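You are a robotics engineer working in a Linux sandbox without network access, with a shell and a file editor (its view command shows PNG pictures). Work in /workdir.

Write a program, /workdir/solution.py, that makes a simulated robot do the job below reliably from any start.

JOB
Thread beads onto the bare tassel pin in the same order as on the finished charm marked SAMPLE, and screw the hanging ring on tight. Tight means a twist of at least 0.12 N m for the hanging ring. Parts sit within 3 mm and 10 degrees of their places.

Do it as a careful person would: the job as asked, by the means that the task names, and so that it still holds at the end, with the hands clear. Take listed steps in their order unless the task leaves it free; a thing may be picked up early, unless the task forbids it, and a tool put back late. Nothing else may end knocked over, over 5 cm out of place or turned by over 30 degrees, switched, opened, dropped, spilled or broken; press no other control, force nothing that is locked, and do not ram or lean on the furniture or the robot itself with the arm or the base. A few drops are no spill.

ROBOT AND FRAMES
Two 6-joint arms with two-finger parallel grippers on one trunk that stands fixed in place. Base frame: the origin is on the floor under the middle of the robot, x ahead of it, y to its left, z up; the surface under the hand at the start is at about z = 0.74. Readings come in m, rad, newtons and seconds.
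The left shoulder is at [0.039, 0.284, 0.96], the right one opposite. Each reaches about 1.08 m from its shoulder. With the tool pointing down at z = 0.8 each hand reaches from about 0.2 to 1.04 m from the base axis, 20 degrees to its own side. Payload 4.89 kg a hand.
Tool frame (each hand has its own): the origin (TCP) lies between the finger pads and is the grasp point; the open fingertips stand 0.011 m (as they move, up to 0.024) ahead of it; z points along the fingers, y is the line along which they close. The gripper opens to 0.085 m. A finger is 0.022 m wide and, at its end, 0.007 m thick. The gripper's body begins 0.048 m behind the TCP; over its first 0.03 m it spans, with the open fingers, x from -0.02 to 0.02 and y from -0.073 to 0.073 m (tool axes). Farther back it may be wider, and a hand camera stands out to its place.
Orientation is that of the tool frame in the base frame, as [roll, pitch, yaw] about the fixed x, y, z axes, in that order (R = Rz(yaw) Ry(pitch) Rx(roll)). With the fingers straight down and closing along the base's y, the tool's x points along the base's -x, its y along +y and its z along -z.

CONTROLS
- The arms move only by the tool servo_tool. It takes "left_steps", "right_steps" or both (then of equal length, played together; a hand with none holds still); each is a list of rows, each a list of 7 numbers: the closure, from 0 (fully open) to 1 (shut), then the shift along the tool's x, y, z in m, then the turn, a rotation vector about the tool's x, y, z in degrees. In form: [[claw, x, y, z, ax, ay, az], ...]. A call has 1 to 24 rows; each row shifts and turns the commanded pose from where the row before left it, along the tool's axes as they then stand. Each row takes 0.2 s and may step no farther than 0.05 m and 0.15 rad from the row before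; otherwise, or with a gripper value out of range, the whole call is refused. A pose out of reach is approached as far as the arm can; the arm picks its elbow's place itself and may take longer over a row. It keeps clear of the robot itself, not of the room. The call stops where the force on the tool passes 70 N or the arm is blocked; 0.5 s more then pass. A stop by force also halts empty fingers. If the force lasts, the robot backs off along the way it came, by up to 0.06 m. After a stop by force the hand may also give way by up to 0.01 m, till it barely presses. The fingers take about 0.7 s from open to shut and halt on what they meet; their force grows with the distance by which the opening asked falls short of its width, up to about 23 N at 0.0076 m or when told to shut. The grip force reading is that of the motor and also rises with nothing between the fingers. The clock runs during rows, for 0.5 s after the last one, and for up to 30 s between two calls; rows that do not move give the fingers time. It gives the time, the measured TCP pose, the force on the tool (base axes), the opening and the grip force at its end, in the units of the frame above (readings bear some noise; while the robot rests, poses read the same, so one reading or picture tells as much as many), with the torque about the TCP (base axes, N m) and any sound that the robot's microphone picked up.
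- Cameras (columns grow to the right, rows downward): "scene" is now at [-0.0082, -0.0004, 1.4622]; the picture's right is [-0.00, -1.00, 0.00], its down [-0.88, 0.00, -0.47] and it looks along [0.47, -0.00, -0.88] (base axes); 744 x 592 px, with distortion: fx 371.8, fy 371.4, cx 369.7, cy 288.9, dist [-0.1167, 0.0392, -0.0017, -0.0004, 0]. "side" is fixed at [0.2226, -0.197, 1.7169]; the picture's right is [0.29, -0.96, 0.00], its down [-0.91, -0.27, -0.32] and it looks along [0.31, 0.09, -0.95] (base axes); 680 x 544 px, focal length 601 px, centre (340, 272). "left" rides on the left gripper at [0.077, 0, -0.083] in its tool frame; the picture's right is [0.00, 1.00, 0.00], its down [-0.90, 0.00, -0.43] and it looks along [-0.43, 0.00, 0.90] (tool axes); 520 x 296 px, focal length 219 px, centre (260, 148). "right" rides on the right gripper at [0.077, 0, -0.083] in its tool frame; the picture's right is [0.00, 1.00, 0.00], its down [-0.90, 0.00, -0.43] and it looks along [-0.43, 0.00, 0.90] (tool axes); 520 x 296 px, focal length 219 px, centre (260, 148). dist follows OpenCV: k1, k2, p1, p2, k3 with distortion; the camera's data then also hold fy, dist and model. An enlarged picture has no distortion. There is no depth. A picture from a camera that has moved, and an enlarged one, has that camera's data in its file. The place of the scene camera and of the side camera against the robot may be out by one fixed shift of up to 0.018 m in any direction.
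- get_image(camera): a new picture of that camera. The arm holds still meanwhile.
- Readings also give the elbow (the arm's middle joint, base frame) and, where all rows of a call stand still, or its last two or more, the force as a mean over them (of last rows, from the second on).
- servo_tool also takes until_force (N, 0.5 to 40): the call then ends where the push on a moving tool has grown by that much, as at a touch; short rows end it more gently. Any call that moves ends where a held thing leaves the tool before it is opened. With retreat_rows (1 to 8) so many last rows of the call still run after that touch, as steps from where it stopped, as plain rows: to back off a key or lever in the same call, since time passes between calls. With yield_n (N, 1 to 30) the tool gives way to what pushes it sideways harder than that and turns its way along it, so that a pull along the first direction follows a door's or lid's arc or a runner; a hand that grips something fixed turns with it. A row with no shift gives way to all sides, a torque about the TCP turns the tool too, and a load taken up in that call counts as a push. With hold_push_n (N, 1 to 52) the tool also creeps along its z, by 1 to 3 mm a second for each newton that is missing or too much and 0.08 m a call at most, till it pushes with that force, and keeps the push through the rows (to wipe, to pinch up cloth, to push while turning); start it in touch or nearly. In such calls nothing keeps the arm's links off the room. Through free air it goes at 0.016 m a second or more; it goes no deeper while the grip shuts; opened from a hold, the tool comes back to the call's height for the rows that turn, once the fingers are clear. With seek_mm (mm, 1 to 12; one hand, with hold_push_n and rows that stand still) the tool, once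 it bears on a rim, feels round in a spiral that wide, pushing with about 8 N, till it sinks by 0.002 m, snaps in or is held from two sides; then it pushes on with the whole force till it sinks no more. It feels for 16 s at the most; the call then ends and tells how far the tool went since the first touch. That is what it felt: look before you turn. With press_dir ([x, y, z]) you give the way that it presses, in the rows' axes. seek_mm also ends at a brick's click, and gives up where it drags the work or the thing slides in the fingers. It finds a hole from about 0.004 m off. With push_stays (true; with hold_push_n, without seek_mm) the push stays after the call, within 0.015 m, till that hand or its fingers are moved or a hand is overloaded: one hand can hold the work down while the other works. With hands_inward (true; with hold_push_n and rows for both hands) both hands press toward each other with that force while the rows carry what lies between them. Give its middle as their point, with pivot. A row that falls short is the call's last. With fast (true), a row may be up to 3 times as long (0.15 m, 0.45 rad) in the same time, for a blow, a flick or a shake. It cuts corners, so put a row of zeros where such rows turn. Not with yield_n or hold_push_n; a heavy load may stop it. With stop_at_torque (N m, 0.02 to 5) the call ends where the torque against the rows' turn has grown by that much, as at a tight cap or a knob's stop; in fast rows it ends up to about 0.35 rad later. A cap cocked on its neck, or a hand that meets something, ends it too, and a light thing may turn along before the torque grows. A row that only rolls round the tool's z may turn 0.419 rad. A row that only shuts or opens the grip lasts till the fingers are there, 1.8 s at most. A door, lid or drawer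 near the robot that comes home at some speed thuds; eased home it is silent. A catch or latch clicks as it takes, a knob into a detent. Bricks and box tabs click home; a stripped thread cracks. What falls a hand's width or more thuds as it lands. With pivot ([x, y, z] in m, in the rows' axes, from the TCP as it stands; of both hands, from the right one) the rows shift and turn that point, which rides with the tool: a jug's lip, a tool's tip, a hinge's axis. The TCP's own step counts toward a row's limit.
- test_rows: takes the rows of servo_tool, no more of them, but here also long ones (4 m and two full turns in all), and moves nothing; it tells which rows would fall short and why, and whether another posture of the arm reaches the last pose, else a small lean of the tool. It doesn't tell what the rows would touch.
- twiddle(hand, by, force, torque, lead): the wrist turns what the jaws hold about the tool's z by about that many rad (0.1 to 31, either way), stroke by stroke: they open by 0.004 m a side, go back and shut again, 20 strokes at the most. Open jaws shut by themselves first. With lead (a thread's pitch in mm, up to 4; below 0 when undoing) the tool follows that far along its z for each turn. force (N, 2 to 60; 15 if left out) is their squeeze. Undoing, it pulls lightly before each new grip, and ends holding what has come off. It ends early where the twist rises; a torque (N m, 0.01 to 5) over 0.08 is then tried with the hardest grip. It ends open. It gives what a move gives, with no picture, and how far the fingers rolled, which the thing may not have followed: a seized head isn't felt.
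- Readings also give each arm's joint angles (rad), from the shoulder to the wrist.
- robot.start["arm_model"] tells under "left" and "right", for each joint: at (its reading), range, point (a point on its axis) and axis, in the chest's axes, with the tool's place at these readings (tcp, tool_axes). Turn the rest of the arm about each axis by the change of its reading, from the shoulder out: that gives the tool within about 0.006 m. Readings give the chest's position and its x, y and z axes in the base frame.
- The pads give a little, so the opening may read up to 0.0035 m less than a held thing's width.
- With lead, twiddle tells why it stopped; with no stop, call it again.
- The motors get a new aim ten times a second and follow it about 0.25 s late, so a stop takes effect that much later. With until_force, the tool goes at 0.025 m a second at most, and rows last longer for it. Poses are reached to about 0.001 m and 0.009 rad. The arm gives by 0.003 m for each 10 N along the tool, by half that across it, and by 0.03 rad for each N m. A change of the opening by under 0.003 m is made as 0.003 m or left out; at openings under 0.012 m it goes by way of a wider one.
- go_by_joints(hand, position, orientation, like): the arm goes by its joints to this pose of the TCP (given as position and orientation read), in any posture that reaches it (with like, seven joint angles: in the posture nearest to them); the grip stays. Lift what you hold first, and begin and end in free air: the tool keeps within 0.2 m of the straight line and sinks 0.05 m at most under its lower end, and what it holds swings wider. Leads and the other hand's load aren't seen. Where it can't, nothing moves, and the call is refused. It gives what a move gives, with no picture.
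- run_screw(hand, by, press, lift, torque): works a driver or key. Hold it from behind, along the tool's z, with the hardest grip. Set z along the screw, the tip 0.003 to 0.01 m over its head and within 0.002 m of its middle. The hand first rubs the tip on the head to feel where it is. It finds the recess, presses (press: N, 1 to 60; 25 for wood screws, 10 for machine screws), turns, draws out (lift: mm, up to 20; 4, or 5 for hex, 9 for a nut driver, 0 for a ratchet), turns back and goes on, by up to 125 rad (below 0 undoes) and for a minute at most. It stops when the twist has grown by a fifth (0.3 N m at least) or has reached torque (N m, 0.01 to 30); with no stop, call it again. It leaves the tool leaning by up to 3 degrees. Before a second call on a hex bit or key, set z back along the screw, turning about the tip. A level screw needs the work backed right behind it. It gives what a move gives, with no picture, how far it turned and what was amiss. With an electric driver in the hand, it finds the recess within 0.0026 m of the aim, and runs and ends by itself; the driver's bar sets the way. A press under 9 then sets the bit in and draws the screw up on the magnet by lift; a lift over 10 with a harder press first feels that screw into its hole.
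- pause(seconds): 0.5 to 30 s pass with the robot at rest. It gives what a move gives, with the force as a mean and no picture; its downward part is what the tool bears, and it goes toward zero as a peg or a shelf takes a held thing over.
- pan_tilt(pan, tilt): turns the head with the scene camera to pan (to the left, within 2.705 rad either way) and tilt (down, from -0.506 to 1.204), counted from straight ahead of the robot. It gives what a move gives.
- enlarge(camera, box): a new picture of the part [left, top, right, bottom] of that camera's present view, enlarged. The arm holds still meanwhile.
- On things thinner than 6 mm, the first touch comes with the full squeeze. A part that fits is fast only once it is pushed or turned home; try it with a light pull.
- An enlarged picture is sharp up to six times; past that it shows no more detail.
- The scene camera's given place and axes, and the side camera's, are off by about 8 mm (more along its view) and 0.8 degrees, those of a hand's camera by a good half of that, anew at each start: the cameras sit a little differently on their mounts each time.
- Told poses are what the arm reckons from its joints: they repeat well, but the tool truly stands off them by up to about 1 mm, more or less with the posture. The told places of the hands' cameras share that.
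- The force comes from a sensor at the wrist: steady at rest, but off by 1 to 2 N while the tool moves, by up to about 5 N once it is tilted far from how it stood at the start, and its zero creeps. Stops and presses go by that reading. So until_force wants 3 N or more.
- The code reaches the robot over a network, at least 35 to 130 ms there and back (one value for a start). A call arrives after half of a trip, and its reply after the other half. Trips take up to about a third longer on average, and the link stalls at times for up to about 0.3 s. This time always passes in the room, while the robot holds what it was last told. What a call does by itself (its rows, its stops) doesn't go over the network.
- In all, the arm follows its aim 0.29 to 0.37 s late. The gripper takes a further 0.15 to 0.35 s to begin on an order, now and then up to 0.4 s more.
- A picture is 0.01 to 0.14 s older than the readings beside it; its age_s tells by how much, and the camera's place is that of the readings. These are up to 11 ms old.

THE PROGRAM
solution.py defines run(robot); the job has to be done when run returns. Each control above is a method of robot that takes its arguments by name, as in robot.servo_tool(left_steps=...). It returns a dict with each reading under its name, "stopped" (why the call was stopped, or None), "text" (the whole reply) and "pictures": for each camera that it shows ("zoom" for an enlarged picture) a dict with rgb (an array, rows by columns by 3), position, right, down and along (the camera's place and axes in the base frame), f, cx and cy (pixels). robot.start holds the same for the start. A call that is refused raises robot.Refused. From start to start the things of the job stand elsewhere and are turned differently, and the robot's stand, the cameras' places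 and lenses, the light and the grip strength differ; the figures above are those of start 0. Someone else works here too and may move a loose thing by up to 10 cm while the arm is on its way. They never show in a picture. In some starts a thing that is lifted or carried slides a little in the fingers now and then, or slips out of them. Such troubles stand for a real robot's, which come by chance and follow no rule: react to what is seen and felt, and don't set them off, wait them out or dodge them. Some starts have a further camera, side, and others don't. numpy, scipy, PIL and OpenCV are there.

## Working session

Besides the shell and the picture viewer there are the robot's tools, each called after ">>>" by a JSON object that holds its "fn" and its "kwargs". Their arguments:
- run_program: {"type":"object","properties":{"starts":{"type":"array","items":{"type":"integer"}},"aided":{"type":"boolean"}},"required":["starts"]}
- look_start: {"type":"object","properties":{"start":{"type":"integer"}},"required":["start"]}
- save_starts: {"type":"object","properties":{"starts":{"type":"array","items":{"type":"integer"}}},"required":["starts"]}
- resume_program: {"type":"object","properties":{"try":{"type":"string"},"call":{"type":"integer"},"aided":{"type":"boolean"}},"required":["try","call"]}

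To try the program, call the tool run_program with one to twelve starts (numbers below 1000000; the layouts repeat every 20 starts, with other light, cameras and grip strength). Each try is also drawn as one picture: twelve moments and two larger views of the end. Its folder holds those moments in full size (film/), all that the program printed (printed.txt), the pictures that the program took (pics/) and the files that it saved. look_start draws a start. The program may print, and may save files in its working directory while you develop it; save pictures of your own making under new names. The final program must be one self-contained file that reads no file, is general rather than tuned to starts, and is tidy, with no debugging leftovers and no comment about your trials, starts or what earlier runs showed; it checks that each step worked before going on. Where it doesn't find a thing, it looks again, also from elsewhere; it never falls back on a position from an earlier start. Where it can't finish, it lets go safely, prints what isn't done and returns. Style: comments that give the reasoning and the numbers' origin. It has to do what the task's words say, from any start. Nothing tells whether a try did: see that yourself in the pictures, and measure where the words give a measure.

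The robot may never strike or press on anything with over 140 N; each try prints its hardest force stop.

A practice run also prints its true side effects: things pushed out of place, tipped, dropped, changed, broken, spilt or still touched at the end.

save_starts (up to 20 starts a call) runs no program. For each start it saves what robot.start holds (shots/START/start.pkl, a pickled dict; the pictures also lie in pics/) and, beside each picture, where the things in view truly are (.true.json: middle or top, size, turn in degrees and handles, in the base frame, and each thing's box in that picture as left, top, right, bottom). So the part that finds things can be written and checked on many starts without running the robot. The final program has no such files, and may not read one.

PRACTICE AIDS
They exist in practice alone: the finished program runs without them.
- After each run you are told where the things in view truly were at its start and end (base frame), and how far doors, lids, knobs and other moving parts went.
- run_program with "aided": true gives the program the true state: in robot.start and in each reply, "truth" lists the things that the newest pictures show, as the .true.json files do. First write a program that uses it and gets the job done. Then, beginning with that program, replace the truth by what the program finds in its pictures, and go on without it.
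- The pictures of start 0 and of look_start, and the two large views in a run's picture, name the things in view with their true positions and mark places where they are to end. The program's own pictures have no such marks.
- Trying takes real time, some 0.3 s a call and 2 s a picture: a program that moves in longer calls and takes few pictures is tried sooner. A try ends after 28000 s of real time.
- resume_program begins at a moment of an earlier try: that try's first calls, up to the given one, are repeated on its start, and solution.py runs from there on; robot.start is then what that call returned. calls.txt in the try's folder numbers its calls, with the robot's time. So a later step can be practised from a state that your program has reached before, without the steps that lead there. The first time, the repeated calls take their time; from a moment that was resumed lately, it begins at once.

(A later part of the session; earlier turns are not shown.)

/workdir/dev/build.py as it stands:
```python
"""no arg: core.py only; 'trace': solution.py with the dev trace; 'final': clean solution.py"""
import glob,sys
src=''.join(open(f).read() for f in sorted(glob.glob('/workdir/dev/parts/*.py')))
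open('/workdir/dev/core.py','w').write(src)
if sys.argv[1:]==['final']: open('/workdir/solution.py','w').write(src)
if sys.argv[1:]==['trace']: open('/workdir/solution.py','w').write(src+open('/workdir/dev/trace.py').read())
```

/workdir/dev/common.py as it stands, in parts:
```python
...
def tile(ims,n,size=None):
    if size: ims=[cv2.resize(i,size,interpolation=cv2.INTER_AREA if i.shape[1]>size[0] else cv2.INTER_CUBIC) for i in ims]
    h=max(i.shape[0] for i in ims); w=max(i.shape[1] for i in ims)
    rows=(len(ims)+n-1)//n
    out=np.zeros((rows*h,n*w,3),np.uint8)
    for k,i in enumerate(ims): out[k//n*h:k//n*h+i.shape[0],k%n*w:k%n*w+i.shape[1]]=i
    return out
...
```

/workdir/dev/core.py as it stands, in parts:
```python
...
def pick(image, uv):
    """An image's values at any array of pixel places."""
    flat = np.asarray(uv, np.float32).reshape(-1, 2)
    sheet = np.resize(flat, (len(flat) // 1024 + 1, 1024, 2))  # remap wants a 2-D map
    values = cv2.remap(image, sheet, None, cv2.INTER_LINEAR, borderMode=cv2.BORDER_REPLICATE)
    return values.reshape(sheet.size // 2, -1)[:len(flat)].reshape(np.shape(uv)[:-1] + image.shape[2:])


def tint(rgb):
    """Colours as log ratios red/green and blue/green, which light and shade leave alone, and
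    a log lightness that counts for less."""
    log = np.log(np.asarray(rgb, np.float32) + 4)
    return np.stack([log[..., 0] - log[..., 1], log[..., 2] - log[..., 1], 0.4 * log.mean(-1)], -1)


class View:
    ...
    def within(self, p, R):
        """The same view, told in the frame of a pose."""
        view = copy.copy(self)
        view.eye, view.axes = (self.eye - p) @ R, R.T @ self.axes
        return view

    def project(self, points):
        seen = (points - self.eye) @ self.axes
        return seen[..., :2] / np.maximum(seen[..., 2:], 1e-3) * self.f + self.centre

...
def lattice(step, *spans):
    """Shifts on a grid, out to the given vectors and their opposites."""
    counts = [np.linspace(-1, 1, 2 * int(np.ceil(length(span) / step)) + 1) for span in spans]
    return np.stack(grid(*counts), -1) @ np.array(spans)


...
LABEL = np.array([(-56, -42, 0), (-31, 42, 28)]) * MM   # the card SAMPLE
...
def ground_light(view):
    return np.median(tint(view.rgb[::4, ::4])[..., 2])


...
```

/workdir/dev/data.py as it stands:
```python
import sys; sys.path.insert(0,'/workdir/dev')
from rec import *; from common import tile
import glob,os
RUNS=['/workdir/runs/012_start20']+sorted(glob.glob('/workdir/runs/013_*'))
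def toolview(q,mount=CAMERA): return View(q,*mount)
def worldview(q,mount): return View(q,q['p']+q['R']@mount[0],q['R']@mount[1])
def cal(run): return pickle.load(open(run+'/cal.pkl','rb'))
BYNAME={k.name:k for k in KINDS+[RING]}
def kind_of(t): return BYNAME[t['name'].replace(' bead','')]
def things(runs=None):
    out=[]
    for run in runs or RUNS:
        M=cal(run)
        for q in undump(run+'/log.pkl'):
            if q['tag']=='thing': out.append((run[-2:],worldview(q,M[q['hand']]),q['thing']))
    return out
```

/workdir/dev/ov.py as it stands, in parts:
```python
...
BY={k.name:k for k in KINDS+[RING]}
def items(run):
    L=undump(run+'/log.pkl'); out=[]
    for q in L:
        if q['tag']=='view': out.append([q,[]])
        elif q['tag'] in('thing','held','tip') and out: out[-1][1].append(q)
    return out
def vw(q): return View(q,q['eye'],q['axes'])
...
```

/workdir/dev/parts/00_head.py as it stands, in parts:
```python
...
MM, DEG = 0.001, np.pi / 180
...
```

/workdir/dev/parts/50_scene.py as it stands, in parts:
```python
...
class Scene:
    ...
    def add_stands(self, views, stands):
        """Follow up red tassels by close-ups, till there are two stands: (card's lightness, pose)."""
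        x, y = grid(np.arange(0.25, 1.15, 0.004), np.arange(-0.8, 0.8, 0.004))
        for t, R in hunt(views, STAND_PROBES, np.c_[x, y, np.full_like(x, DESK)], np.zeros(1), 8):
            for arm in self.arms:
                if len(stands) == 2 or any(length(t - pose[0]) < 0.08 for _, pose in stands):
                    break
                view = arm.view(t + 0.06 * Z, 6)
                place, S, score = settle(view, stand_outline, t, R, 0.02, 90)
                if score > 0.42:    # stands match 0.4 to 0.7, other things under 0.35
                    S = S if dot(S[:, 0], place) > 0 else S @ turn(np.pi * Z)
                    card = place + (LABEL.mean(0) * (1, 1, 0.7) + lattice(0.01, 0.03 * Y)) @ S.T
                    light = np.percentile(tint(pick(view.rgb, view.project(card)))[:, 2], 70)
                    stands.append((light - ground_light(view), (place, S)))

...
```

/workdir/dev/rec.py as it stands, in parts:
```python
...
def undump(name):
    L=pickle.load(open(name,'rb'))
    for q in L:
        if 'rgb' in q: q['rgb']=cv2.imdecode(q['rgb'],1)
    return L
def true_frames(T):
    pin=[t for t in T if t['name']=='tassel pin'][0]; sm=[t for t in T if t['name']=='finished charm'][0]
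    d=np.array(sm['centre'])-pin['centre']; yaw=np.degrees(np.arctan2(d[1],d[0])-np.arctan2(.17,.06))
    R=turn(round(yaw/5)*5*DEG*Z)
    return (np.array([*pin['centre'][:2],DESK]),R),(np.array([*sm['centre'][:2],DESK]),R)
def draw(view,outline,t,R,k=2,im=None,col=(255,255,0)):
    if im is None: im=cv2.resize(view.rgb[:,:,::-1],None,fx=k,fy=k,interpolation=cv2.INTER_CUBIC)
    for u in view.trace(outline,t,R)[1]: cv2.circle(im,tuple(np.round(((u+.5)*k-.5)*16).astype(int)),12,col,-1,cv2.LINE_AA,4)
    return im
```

View /workdir/dev/v.png

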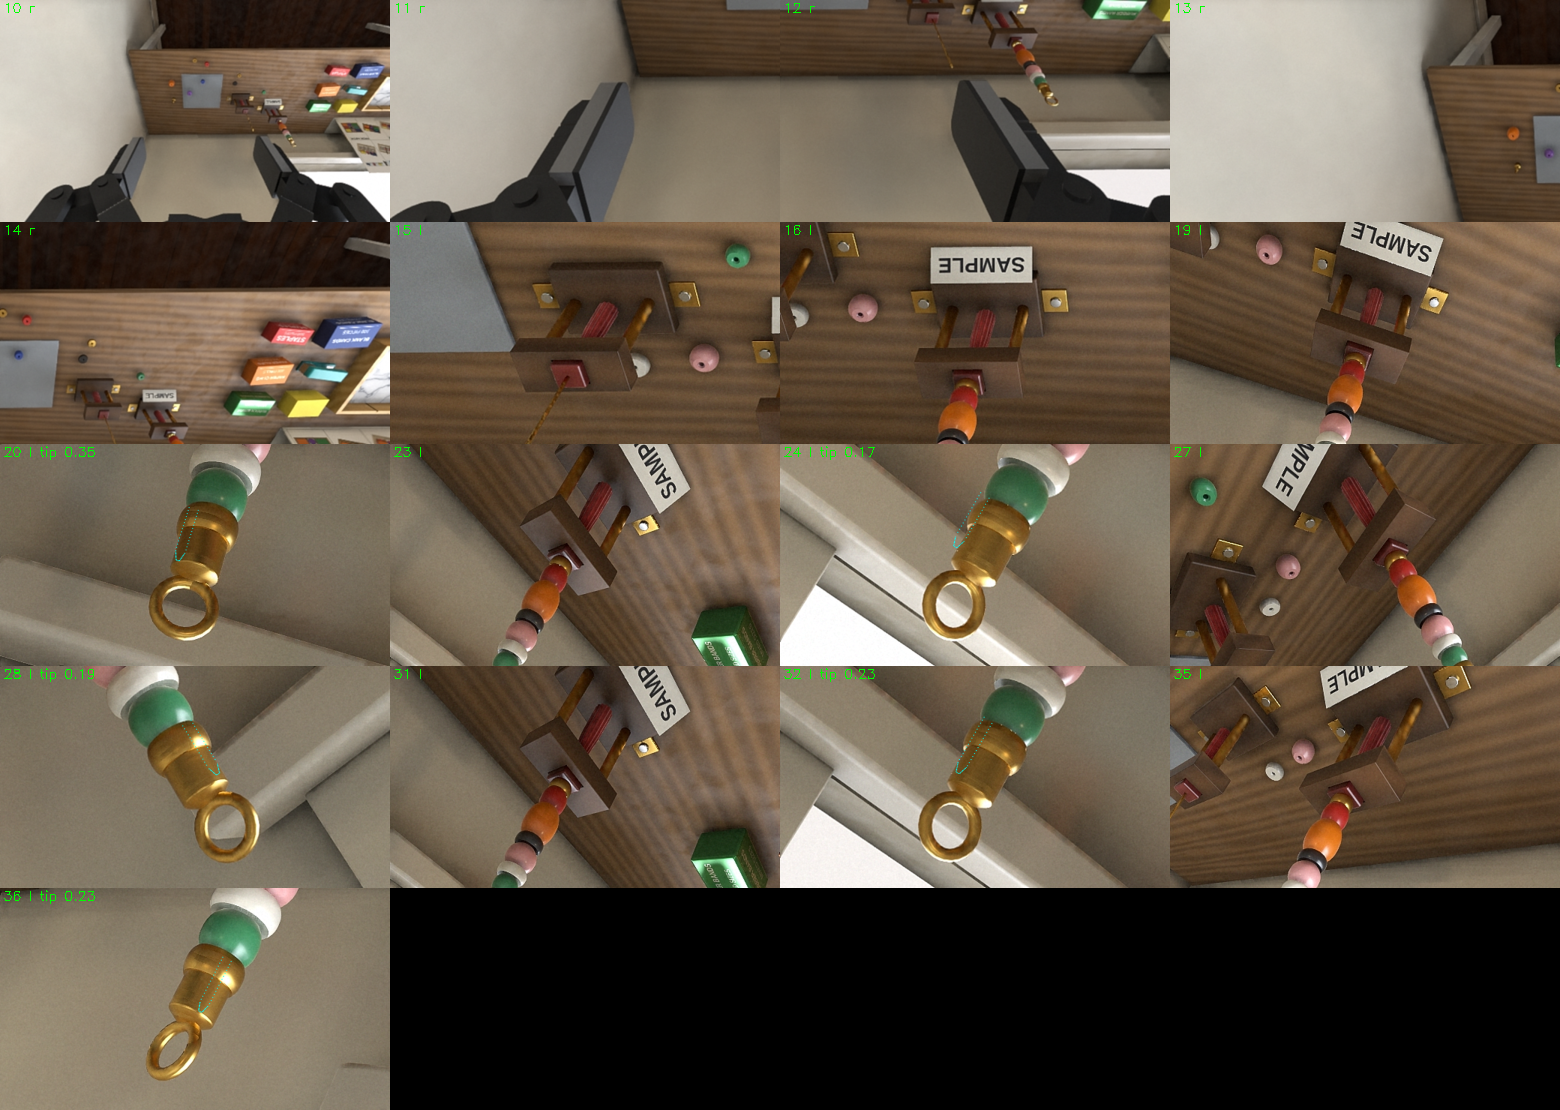

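```bash
cd /workdir/dev; python - <<'E'
from ov import *
I=items('/workdir/runs/014_start1')
for n,place in ((15,[.6891,-.0621,.74]),(16,[.7491,.1083,.74])):
    view=vw([q for q,f in I if q['n']==n][0])
    card = place + (LABEL.mean(0) * (1, 1, 0.7) + lattice(0.01, 0.03 * Y))
    print(pick(view.rgb, view.project(card)).tolist(), ground_light(view))
from data import *
for run in RUNS:
    M=cal(run); L=undump(run+'/log.pkl'); T=L[0]['truth']; pin,smp=true_frames(T); out=[]
    for q in L:
        if q['tag']=='farstand':
            view=worldview(q,M[q['hand']]); place,S=smp if q['which'] else pin
            card = place + (LABEL.mean(0)*(1,1,.7) + lattice(0.002, 0.035 * Y,.008*X)) @ S.T
            out.append(np.percentile(tint(pick(view.rgb, view.project(card)))[:, 2], 80)-ground_light(view))
    print(np.round(out,2))
E
```

```text
[[92, 71, 53], [88, 66, 44], [92, 72, 51], [89, 68, 46], [84, 65, 44], [85, 64, 46], [88, 70, 51]] 1.7264882
[[37, 36, 35], [188, 184, 171], [131, 128, 123], [34, 33, 32], [24, 24, 22], [49, 50, 49], [26, 25, 24]] 1.7002382
[0.02 0.43 0.05 0.41]
[0.02 0.45 0.02 0.36]
[-0.04  0.43 -0.    0.35]
[-0.03  0.4   0.    0.36]
[-0.04  0.43  0.    0.41]
[0.01 0.43 0.03 0.42]
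[-0.04  0.38  0.04  0.33]
[-0.01  0.45  0.02  0.39]
[-0.03  0.36 -0.03  0.34]
[-0.03  0.42  0.06  0.41]
[0.03 0.46 0.01 0.38]
```

```bash
cd /workdir; python - <<'E'
p='dev/parts/50_scene.py'; s=open(p).read()
s=s.replace("lattice(0.01, 0.03 * Y)) @ S.T","lattice(2 * MM, 0.008 * X, 0.035 * Y)) @ S.T").replace("view.project(card)))[:, 2], 70)","view.project(card)))[:, 2], 80)")
open(p,'w').write(s)
E
python dev/build.py trace
```

```text
(no output)
```

>>> {"fn": "run_program", "kwargs": {"starts": [1], "aided": true}}

```text
start 1: the program ran to its end; ended at 383 s after 298 calls; force stops 0; side effects: charm ring is still touched; picture: runs/015_start1/film.png
truly, at the start (base frame, m): gold spacer bead middle [0.488, -0.288, 0.744], turned -83.0 degrees; red barrel bead middle [0.503, -0.236, 0.749], turned 68.0 degrees; long amber bead middle [0.592, -0.397, 0.755], turned 22.0 degrees; black disc bead middle [0.601, -0.098, 0.744], turned -92.0 degrees; rose quartz bead middle [0.748, 0.002, 0.75], turned 92.0 degrees; white disc bead middle [0.759, -0.061, 0.744], turned -18.0 degrees; green jade bead middle [0.648, 0.049, 0.747], turned -152.0 degrees; gold spacer bead middle [0.56, -0.084, 0.744], turned 160.0 degrees; hanging ring middle [0.688, -0.396, 0.757], turned -29.0 degrees; blue barrel bead middle [0.584, -0.252, 0.755], turned 90.0 degrees; purple amethyst bead middle [0.646, -0.315, 0.756], turned 90.0 degrees; bead board middle [0.648, -0.255, 0.743], turned -90.0 degrees; finished charm middle [0.748, 0.11, 0.885], turned -90.0 degrees; tassel pin middle [0.688, -0.06, 0.871], turned -90.0 degrees
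truly, at the end (base frame, m): gold spacer bead middle [0.688, -0.06, 0.856], turned -75.0 degrees; red barrel bead middle [0.689, -0.06, 0.87], turned 36.0 degrees; long amber bead middle [0.689, -0.059, 0.894], turned 129.0 degrees; black disc bead middle [0.688, -0.06, 0.913], turned -85.0 degrees; rose quartz bead middle [0.689, -0.06, 0.927], turned 128.0 degrees; white disc bead middle [0.688, -0.06, 0.942], turned 2.0 degrees; green jade bead middle [0.689, -0.06, 0.953], turned -171.0 degrees; gold spacer bead middle [0.689, -0.06, 0.965], turned 171.0 degrees; hanging ring middle [0.326, -0.286, 1.358], turned 0.0 degrees
The sample, from the bottom: gold spacer, red barrel, long amber, black disc, rose quartz, white disc, green jade, gold spacer
Trying again: the red barrel would not go over the tip.
Trying again: the hanging ring can't be brought to the pin as it is held.
Stopped: there is no place to put down the hanging ring.
While clearing the hands: there is no place to put down the hanging ring.
Not done: screwing the ring tight.
calls 298 pics 107 real 370 sim 383
```

```bash
cd /workdir; cut -c1-150 runs/015_start1/trace.txt | head -130
```

```text
[7 t=6] calibrate left True [1.4, 2.1, 2.5]
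[12 t=6] calibrate right True [3.6, -4.1, -9.9]
[15 t=6] settle stand_outline [690.1, -62.8, 740.0] 0.65
[16 t=6] settle stand_outline [749.9, 107.8, 740.0] 0.45
[19 t=13] settle stand_outline [686.2, -59.1, 740.0] 0.62
[20 t=13] tip [686.8, -59.4, 977.0] moved [0.6, -0.3] 0.89 0
[23 t=15] settle stand_outline [746.5, 111.6, 740.0] 0.53
[24 t=15] stack ['gold ', 'red b', 'long ', 'black', 'rose ', 'white', 'green', 'gold ']
[27 t=18] settle stand_outline [746.2, 109.5, 740.0] 0.62
[28 t=18] stack ['gold ', 'red b', 'long ', 'black', 'rose ', 'white', 'green', 'gold ']
[31 t=22] settle board_outline [649.7, -255.9, 740.0] 0.96
[33 t=22] identify purple amethyst [646.0, -318.0, 750.0] tilt 0/0 err [1.4, -1.4, 0.1]
[34 t=22] identify blue barrel [584.0, -252.0, 750.0] tilt 0/0 err [2.0, -1.1, 0.0]
[35 t=22] identify red barrel [504.0, -236.0, 750.0] tilt 0/0 err [1.4, -1.2, -0.1]
[36 t=22] identify long amber [594.0, -396.0, 750.0] tilt 0/0 err [1.3, -1.3, 0.2]
[37 t=22] identify white disc [760.0, -62.0, 750.0] tilt 0/0 err [1.8, -1.0, 0.6]
[38 t=22] identify gold spacer [492.0, -288.0, 750.0] tilt 0/0 err [1.9, -1.5, 0.4]
[39 t=27] fingers 31.0 31.2 z 1053.1 F [-0.2  0.   0.3] Tz 0.02
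[43 t=29] identify gold spacer [489.9, -289.5, 744.4] tilt 0/0 err [0.5, -0.8, 0.3]
[43 t=29] == grip gold spacer right lean 0 [0.0, 0.0, 21.4] [-0.0, 0.4, 2.3, 0.0, 0.0, -1.8]
[47 t=37] fingers 0 18.8 z 765.5 F [ 0.1  0.2 -0.3] Tz 0.02
[49 t=38] held gold spacer [0.1, -0.0, 21.5] moved [-0.4, -0.4, 0.3] turned [ 0.4 -0.2  0.1] 0.89
[49 t=38]    inspect tilt 0/0 err [0.6, -0.4, -0.4]
[52 t=42] tip [692.1, -63.2, 977.0] moved [5.4, -3.8] 0.74 0
[54 t=43] held gold spacer [0.1, -0.0, 21.4] moved [0.1, -0.0, -0.1] turned [ 0.1 -0.   0.1] 0.84
[54 t=43]    inspect tilt 0/0 err [0.0, 0.5, -0.4]
[55 t=46] STOP stopped in row 8 (right hand): the force on the tool changed by as much as was asked; the commanded pose now l
[59 t=48] tip [688.4, -59.7, 977.0] moved [-3.7, 3.5] 0.67 0
[61 t=49] held gold spacer [0.2, -0.1, 21.4] moved [0.0, -0.0, -0.1] turned [ 0.1 -0.2  0.1] 0.85
[61 t=49]    inspect tilt 0/0 err [0.2, 0.3, -0.9]
[62 t=52] put_on entered 7.2 F [ 0.1  0.6 -0.6]
[64 t=57] fingers 31.0 31.6 z 934.8 F [-0.3  0.   0.5] Tz 0.03
[66 t=59] identify gold spacer [688.4, -59.7, 856.0] tilt 0/0 err [1.5, -0.8, 0.0]
[70 t=63] identify red barrel [504.4, -237.2, 748.9] tilt 0/0 err [0.1, -0.4, -0.2]
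[70 t=63] == grip red barrel right lean 0 [0.0, 0.0, 18.3] [0.1, 0.4, 2.2, 0.0, 0.0, -2.0]
[74 t=70] fingers 0 20.0 z 766.7 F [-0.5  0.   0.5] Tz 0.0
[76 t=72] held red barrel [-1.4, -0.0, 18.8] moved [-1.0, -0.5, 0.9] turned [0.9 0.  0. ] 0.84
[76 t=72]    inspect tilt 1/1 err [0.0, 0.1, -0.9]
[79 t=76] tip [692.4, -63.1, 977.0] moved [4.0, -3.5] 0.75 0
[81 t=77] held red barrel [-1.4, -0.0, 18.8] moved [0.0, -0.0, 0.0] turned [0.2 0.1 0. ] 0.78
[81 t=77]    inspect tilt 0/0 err [-0.3, 0.5, -1.5]
[82 t=80] STOP stopped in row 10 (right hand): the force on the tool changed by as much as was asked; the commanded pose now 
[86 t=82] tip [692.6, -63.4, 977.0] moved [0.3, -0.3] 0.72 0
[88 t=84] held red barrel [-1.4, -0.1, 18.8] moved [-0.0, -0.0, 0.0] turned [-0.  -0.5  0.1] 0.74
[88 t=84]    inspect tilt 1/1 err [-0.6, 0.8, -1.0]
[89 t=86] STOP stopped in row 9 (right hand): the force on the tool changed by as much as was asked; the commanded pose now l
[93 t=88] tip [692.0, -62.6, 977.0] moved [-0.7, 0.8] 0.69 0
[95 t=90] held red barrel [-1.3, -0.1, 18.7] moved [0.1, 0.0, -0.2] turned [-0.1 -0.6  0.1] 0.77
[95 t=90]    inspect tilt 0/1 err [0.3, 0.7, -1.4]
[96 t=93] STOP stopped in row 10 (right hand): the force on the tool changed by as much as was asked; the commanded pose now 
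[97 t=94] TROUBLE in put_on Trouble('the red barrel would not go over the tip')
[102 t=102] fingers 33.0 32.8 z 765.3 F [-1.  -0.3  0.4] Tz 0.03
[103 t=104] set down [569.7, -57.3, 814.7]
[107 t=106] identify green jade [648.0, 44.0, 750.0] tilt 0/0 err [0.9, -0.7, 0.0]
[108 t=106] identify black disc [602.0, -98.0, 750.0] tilt 0/0 err [0.5, -0.3, 0.1]
[109 t=106] identify gold spacer [558.0, -90.0, 750.0] tilt 0/0 err [0.2, -0.0, 0.3]
[110 t=106] identify red barrel [567.6, -56.4, 747.8] tilt 0/0 err [0.7, 0.1, -0.2]
[114 t=110] identify red barrel [568.7, -56.9, 748.8] tilt 0/0 err [-0.1, -0.4, -0.5]
[114 t=110] == grip red barrel right lean 0 [0.0, 0.0, 18.3] [0.4, 0.6, 1.8, 0.0, 0.0, -1.2]
[118 t=118] fingers 0 20.0 z 766.9 F [-0.8  0.7  0.1] Tz -0.01
[120 t=120] held red barrel [-1.3, -0.1, 19.0] moved [-1.1, -0.4, 0.6] turned [0.  0.3 0. ] 0.83
[120 t=120]    inspect tilt 0/0 err [0.5, 0.5, -1.2]
[123 t=123] tip [687.9, -60.1, 977.0] moved [-4.0, 2.5] 0.82 0
[125 t=124] held red barrel [-1.7, -0.1, 19.3] moved [-0.4, -0.0, 0.3] turned [-0.2 -0.6  0.1] 0.87
[125 t=124]    inspect tilt 0/0 err [0.2, 0.4, -1.5]
[126 t=127] put_on entered 7.8 F [-0.4  0.5 -0.2]
[128 t=132] fingers 33.0 32.8 z 935.3 F [-0.5  0.3 -0.1] Tz 0.01
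[130 t=134] identify red barrel [687.9, -60.1, 869.5] tilt 0/0 err [-0.3, -0.5, -0.6]
[131 t=136] fingers 39.0 38.8 z 1033.4 F [-0.1 -0.7 -0.8] Tz -0.02
[131 t=136] NO ROUTE right [687.7, -61.4, 1033.4] [602.5, -393.0, 815.2]
[135 t=140] identify None [658.0, -566.0, 750.0] None
[136 t=140] identify long amber [593.3, -398.3, 755.2] tilt 0/0 err [-0.5, -0.7, 0.5]
[136 t=140] == grip long amber right lean 10 [0.0, 0.0, 16.0] [-0.1, 0.5, 2.0, -0.1, -0.1, -0.9]
[140 t=147] fingers 0 24.8 z 771.7 F [-0.5  0.2  0.2] Tz 0.05
[142 t=149] held long amber [-1.1, 0.0, 18.0] moved [-1.0, -0.2, 1.6] turned [ 0.1  1.6 -0. ] 0.83
[142 t=149]    inspect tilt 2/0 err [-0.2, 0.3, -1.0]
[145 t=154] tip [691.8, -61.0, 977.0] moved [3.9, -0.9] 0.55 0
[147 t=155] held long amber [-0.8, -0.0, 17.4] moved [0.3, -0.1, -0.6] turned [ 0.  -0.2 -0. ] 0.73
[147 t=155]    inspect tilt 0/1 err [0.3, 0.6, -0.4]
[148 t=158] STOP stopped in row 10 (right hand): the force on the tool changed by as much as was asked; the commanded pose now 
[152 t=160] tip [688.5, -59.6, 977.0] moved [-3.3, 1.4] 0.6 0
[154 t=162] held long amber [-0.7, -0.0, 17.3] moved [0.1, 0.0, -0.1] turned [-0.1  0.1  0. ] 0.73
[154 t=162]    inspect tilt 0/1 err [0.5, -0.5, -0.4]
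[155 t=165] put_on entered 8.5 F [-0.9 -0.5  0.1]
[157 t=170] fingers 39.0 38.4 z 936.1 F [-0.8 -0.9  0.3] Tz 0.03
[159 t=172] identify long amber [688.5, -59.6, 893.5] tilt 0/0 err [0.5, -0.2, -0.2]
[160 t=175] fingers 35.0 34.4 z 1036.8 F [-1.2 -1.1  0.3] Tz 0.04
[164 t=177] identify black disc [601.5, -98.3, 744.1] tilt 0/0 err [0.6, -0.2, 0.1]
[164 t=177] == grip black disc right lean 0 [0.0, 0.0, 21.2] [0.3, 0.6, 1.8, 0.0, 0.0, -2.3]
[168 t=184] fingers 0 21.6 z 765.2 F [-0.7 -0.3 -0.2] Tz 0.02
[170 t=187] held black disc [-1.7, 0.1, 23.4] moved [-1.9, -0.3, 2.3] turned [ 0.  -2.8  0.1] 0.82
[170 t=187]    inspect tilt 3/0 err [-1.1, 1.3, -3.2]
[173 t=190] tip [688.9, -59.5, 977.0] moved [0.5, 0.1] 0.67 0
[175 t=191] held black disc [-1.9, 0.0, 23.8] moved [-0.3, -0.0, 0.4] turned [-0.  -1.3  0. ] 0.74
[175 t=191]    inspect tilt 1/3 err [-1.1, 0.4, -3.3]
[176 t=194] put_on entered 7.7 F [-0.6 -1.  -0.3]
[178 t=199] fingers 35.0 35.2 z 938.7 F [ 0.1 -0.4 -0.3] Tz 0.02
[180 t=201] identify black disc [688.9, -59.5, 913.0] tilt 0/0 err [0.5, 0.8, -0.3]
[187 t=208] identify hanging ring [690.0, -398.0, 750.0] tilt 0/0 err [1.4, -0.2, 0.1]
[191 t=212] identify rose quartz [748.0, 4.0, 750.0] tilt 0/0 err [1.7, 1.3, 0.2]
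[196 t=221] identify None [724.0, -80.0, 750.0] None
[197 t=221] identify rose quartz [749.7, 3.3, 750.2] tilt 0/0 err [-0.7, 0.8, 0.5]
[197 t=221] == grip rose quartz right lean 20 [-0.0, 0.0, 18.2] [0.3, 1.2, 0.7, -0.3, 0.2, 0.6]
[201 t=229] fingers 0 22.0 z 767.1 F [ 0.6 -0.3 -0.2] Tz 0.02
[203 t=231] held rose quartz [1.1, 0.0, 17.6] moved [0.6, -0.0, -0.3] turned [0.2 0.5 0. ] 0.65
[203 t=231]    inspect tilt 1/1 err [-0.7, 0.9, 0.5]
[206 t=234] tip [687.3, -59.7, 977.0] moved [-1.6, -0.2] 0.71 0
[208 t=236] held rose quartz [1.9, -0.1, 16.3] moved [0.9, -0.1, -1.3] turned [ 0.1 -0.3  0. ] 0.59
[208 t=236]    inspect tilt 1/1 err [-1.8, -0.2, 3.0]
[209 t=239] put_on entered 8.2 F [-0.6 -0.8 -0.1]
[211 t=243] fingers 36.0 36.0 z 945.2 F [ 0.8 -1.3 -0.5] Tz -0.04
[213 t=245] identify rose quartz [687.3, -59.7, 927.5] tilt 0/0 err [-1.1, 0.1, -0.0]
[218 t=253] identify white disc [760.8, -62.0, 744.6] tilt 0/0 err [0.7, 0.0, 0.5]
[218 t=253] == grip white disc right lean -20 [8.0, -0.0, 21.7] [0.2, 1.0, 0.9, -0.3, 0.2, -2.4]
[222 t=260] fingers 0 22.0 z 768.2 F [ 0.4 -0.5 -0.8] Tz -0.04
[224 t=262] held white disc [7.5, -0.1, 23.4] moved [-0.9, -0.4, 1.3] turned [ 0.3  0.3 -0.1] 0.73
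[224 t=262]    inspect tilt 1/1 err [-0.9, 0.2, -1.0]
[227 t=265] tip [689.7, -59.7, 977.0] moved [2.4, -0.0] 0.7 0
[229 t=266] held white disc [8.0, -0.1, 22.8] moved [0.5, -0.0, -0.6] turned [ 0.5  0.4 -0. ] 0.72
[229 t=266]    inspect tilt 1/0 err [-0.2, 0.8, -0.9]
[231 t=267] held white disc [7.5, -0.1, 23.5] moved [-0.5, 0.0, 0.7] turned [ 0.1 -0.4  0.1] 0.76
[231 t=267]    inspect tilt 1/1 err [-0.3, -0.0, -1.0]
[233 t=268] held white disc [8.0, -0.1, 22.8] moved [0.5, -0.0, -0.7] turned [0.3 0.3 0. ] 0.74
[233 t=268]    inspect tilt 0/0 err [-0.1, 0.7, -0.9]
[235 t=270] held white disc [8.1, -0.1, 22.7] moved [0.1, -0.0, -0.2] turned [-0.1  0.2  0.2] 0.76
[235 t=270]    inspect tilt 0/1 err [0.8, 0.1, -0.6]
[236 t=272] put_on entered 8.1 F [-0.3 -0.7 -0.2]
[238 t=276] fingers 35.0 34.8 z 967.6 F [-0.2 -0.6 -0.3] Tz -0.01
[240 t=278] identify white disc [689.7, -59.7, 942.0] tilt 0/0 err [1.1, 0.0, 0.1]
[241 t=280] fingers 31.0 30.8 z 1033.2 F [ 0.6 -0.4 -2.1] Tz -0.04
```

```bash
cd /workdir; cut -c1-150 runs/015_start1/trace.txt | tail -n 22; python dev/ov.py 015* 4 390 tip
```

```text
[296 t=348] NO ROUTE right [680.7, -390.8, 811.9] [565.3, -28.3, 816.3]
[296 t=348] NO ROUTE right [680.7, -390.8, 811.9] [535.2, -38.1, 816.3]
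[296 t=348] NO ROUTE right [680.7, -390.8, 811.9] [585.3, -28.4, 816.3]
[296 t=348] NO ROUTE right [680.7, -390.8, 811.9] [535.3, -28.1, 816.3]
[296 t=348] NO ROUTE right [680.7, -390.8, 811.9] [525.0, -88.1, 816.3]
[296 t=348] NO ROUTE right [680.7, -390.8, 811.9] [594.6, -97.5, 816.3]
[296 t=348] NO ROUTE right [680.7, -390.8, 811.9] [515.2, -38.0, 816.3]
[296 t=348] NO ROUTE right [680.7, -390.8, 811.9] [525.3, -18.1, 816.3]
[296 t=348] NO ROUTE right [680.7, -390.8, 811.9] [595.4, -8.4, 816.3]
[296 t=348] NO ROUTE right [680.7, -390.8, 811.9] [505.0, -88.0, 816.3]
[296 t=348] NO ROUTE right [680.7, -390.8, 811.9] [495.1, -67.9, 816.3]
[296 t=348] NO ROUTE right [680.7, -390.8, 811.9] [505.3, -18.0, 816.3]
[296 t=348] NO ROUTE right [680.7, -390.8, 811.9] [514.5, -117.2, 816.3]
[296 t=348] NO ROUTE right [680.7, -390.8, 811.9] [515.4, 2.0, 816.3]
[296 t=348] NO ROUTE right [680.7, -390.8, 811.9] [565.5, 21.7, 816.3]
[296 t=348] NO ROUTE right [680.7, -390.8, 811.9] [506.0, 1.3, 816.3]
[296 t=348] NO ROUTE right [680.7, -390.8, 811.9] [595.5, 21.6, 816.3]
[296 t=348] NO ROUTE right [680.7, -390.8, 811.9] [494.5, -117.1, 816.3]
[296 t=348] NO ROUTE right [680.7, -390.8, 811.9] [565.6, 31.7, 816.3]
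[296 t=348] NO ROUTE right [680.7, -390.8, 811.9] [485.9, -8.6, 816.3]
[296 t=348] NO ROUTE right [680.7, -390.8, 811.9] [615.5, 21.5, 816.3]
[296 t=348] TROUBLE in set_down Hopeless('there is no place to put down the hanging ring')
```

View /workdir/dev/v.png

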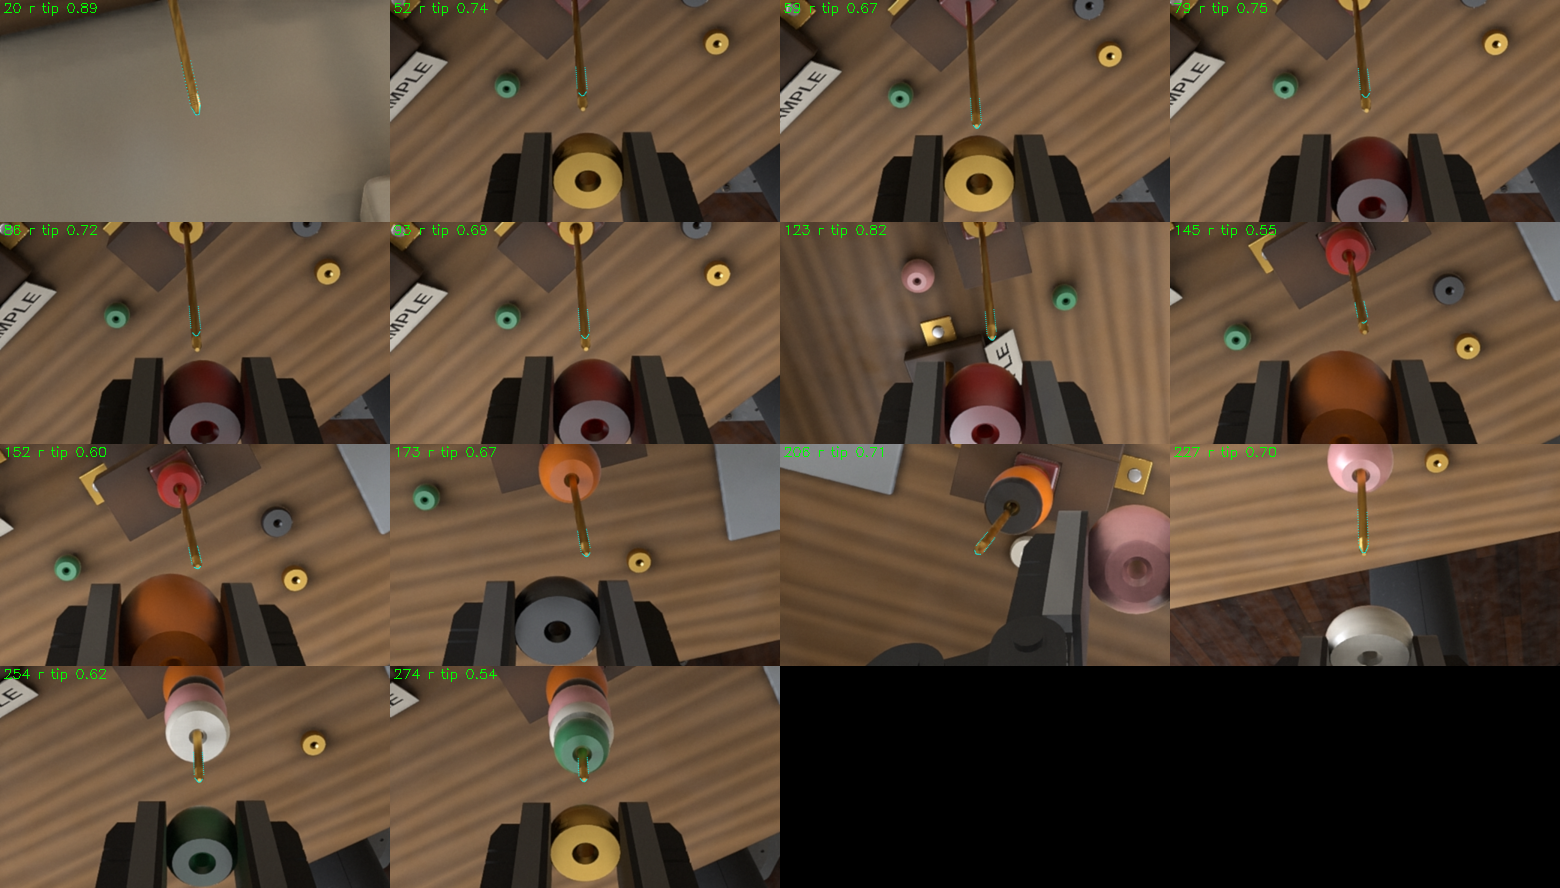

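```bash
cd /workdir; grep -v "NO ROUTE" runs/015_start1/trace.txt | cut -c1-150 | tail -n 14; cd dev; python - <<'E'
from ov import *
ims=[];seen={}
for q,fits in items('/workdir/runs/015_start1'):
    for f in fits:
        if f['tag']=='held' and seen.setdefault(f['kind'],[]).__len__()<2:
            seen[f['kind']].append(1); v=vw(q).within(q['p'],q['R'])
            im=draw(v,BY[f['kind']].outline,f['t'],f['R'],2); im=cv2.getRectSubPix(im,(380,380),tuple((v.project(f['t'])*2+[0,20*(f['kind']=='hanging ring')]).tolist())); cv2.putText(im,f"{q['n']} {f['score']:.2f}",(3,12),0,.45,(0,255,0)); ims.append(im)
cv2.imwrite('v.png',tile(ims,4))
E
```

```text
[277 t=325] put_on entered 7.7 F [-0.3 -0.4  0.2]
[279 t=328] fingers 31.0 30.8 z 989.4 F [ 0.  -0.1  0.3] Tz 0.02
[281 t=329] identify gold spacer [688.9, -59.6, 965.0] tilt 0/0 err [0.2, 0.0, -0.1]
[284 t=333] settle stand_outline [687.4, -61.0, 740.0] 0.62
[285 t=333] stack ['gold ', 'red b', 'long ', 'black', 'rose ', 'white', 'green', 'gold ']
[286 t=335] fingers 27.0 26.8 z 1076.9 F [-0.2 -1.4  1.5] Tz 0.16
[290 t=339] identify hanging ring [689.4, -396.2, 745.9] tilt 0/0 err [-0.4, 0.5, -0.1]
[290 t=339] == grip hanging ring right lean -10 [3.0, 0.0, 21.1] [-0.2, 0.6, 1.9, 0.2, -0.1, 0.4]
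[294 t=346] fingers 0 14.8 z 766.5 F [-0.6 -0.2  0.2] Tz 0.01
[296 t=348] held hanging ring [0.5, -0.1, 23.6] moved [-1.9, 0.3, 2.9] turned [-0.2 -0.  -0.5] 0.75
[296 t=348]    inspect tilt 0/0 err [1.7, -0.6, -3.2]
[296 t=348] TROUBLE in sight_pin Trouble("the hanging ring can't be brought to the pin as it is held")
[296 t=348] TROUBLE in set_down Hopeless('there is no place to put down the hanging ring')
[296 t=348] TROUBLE in set_down Hopeless('there is no place to put down the hanging ring')
```

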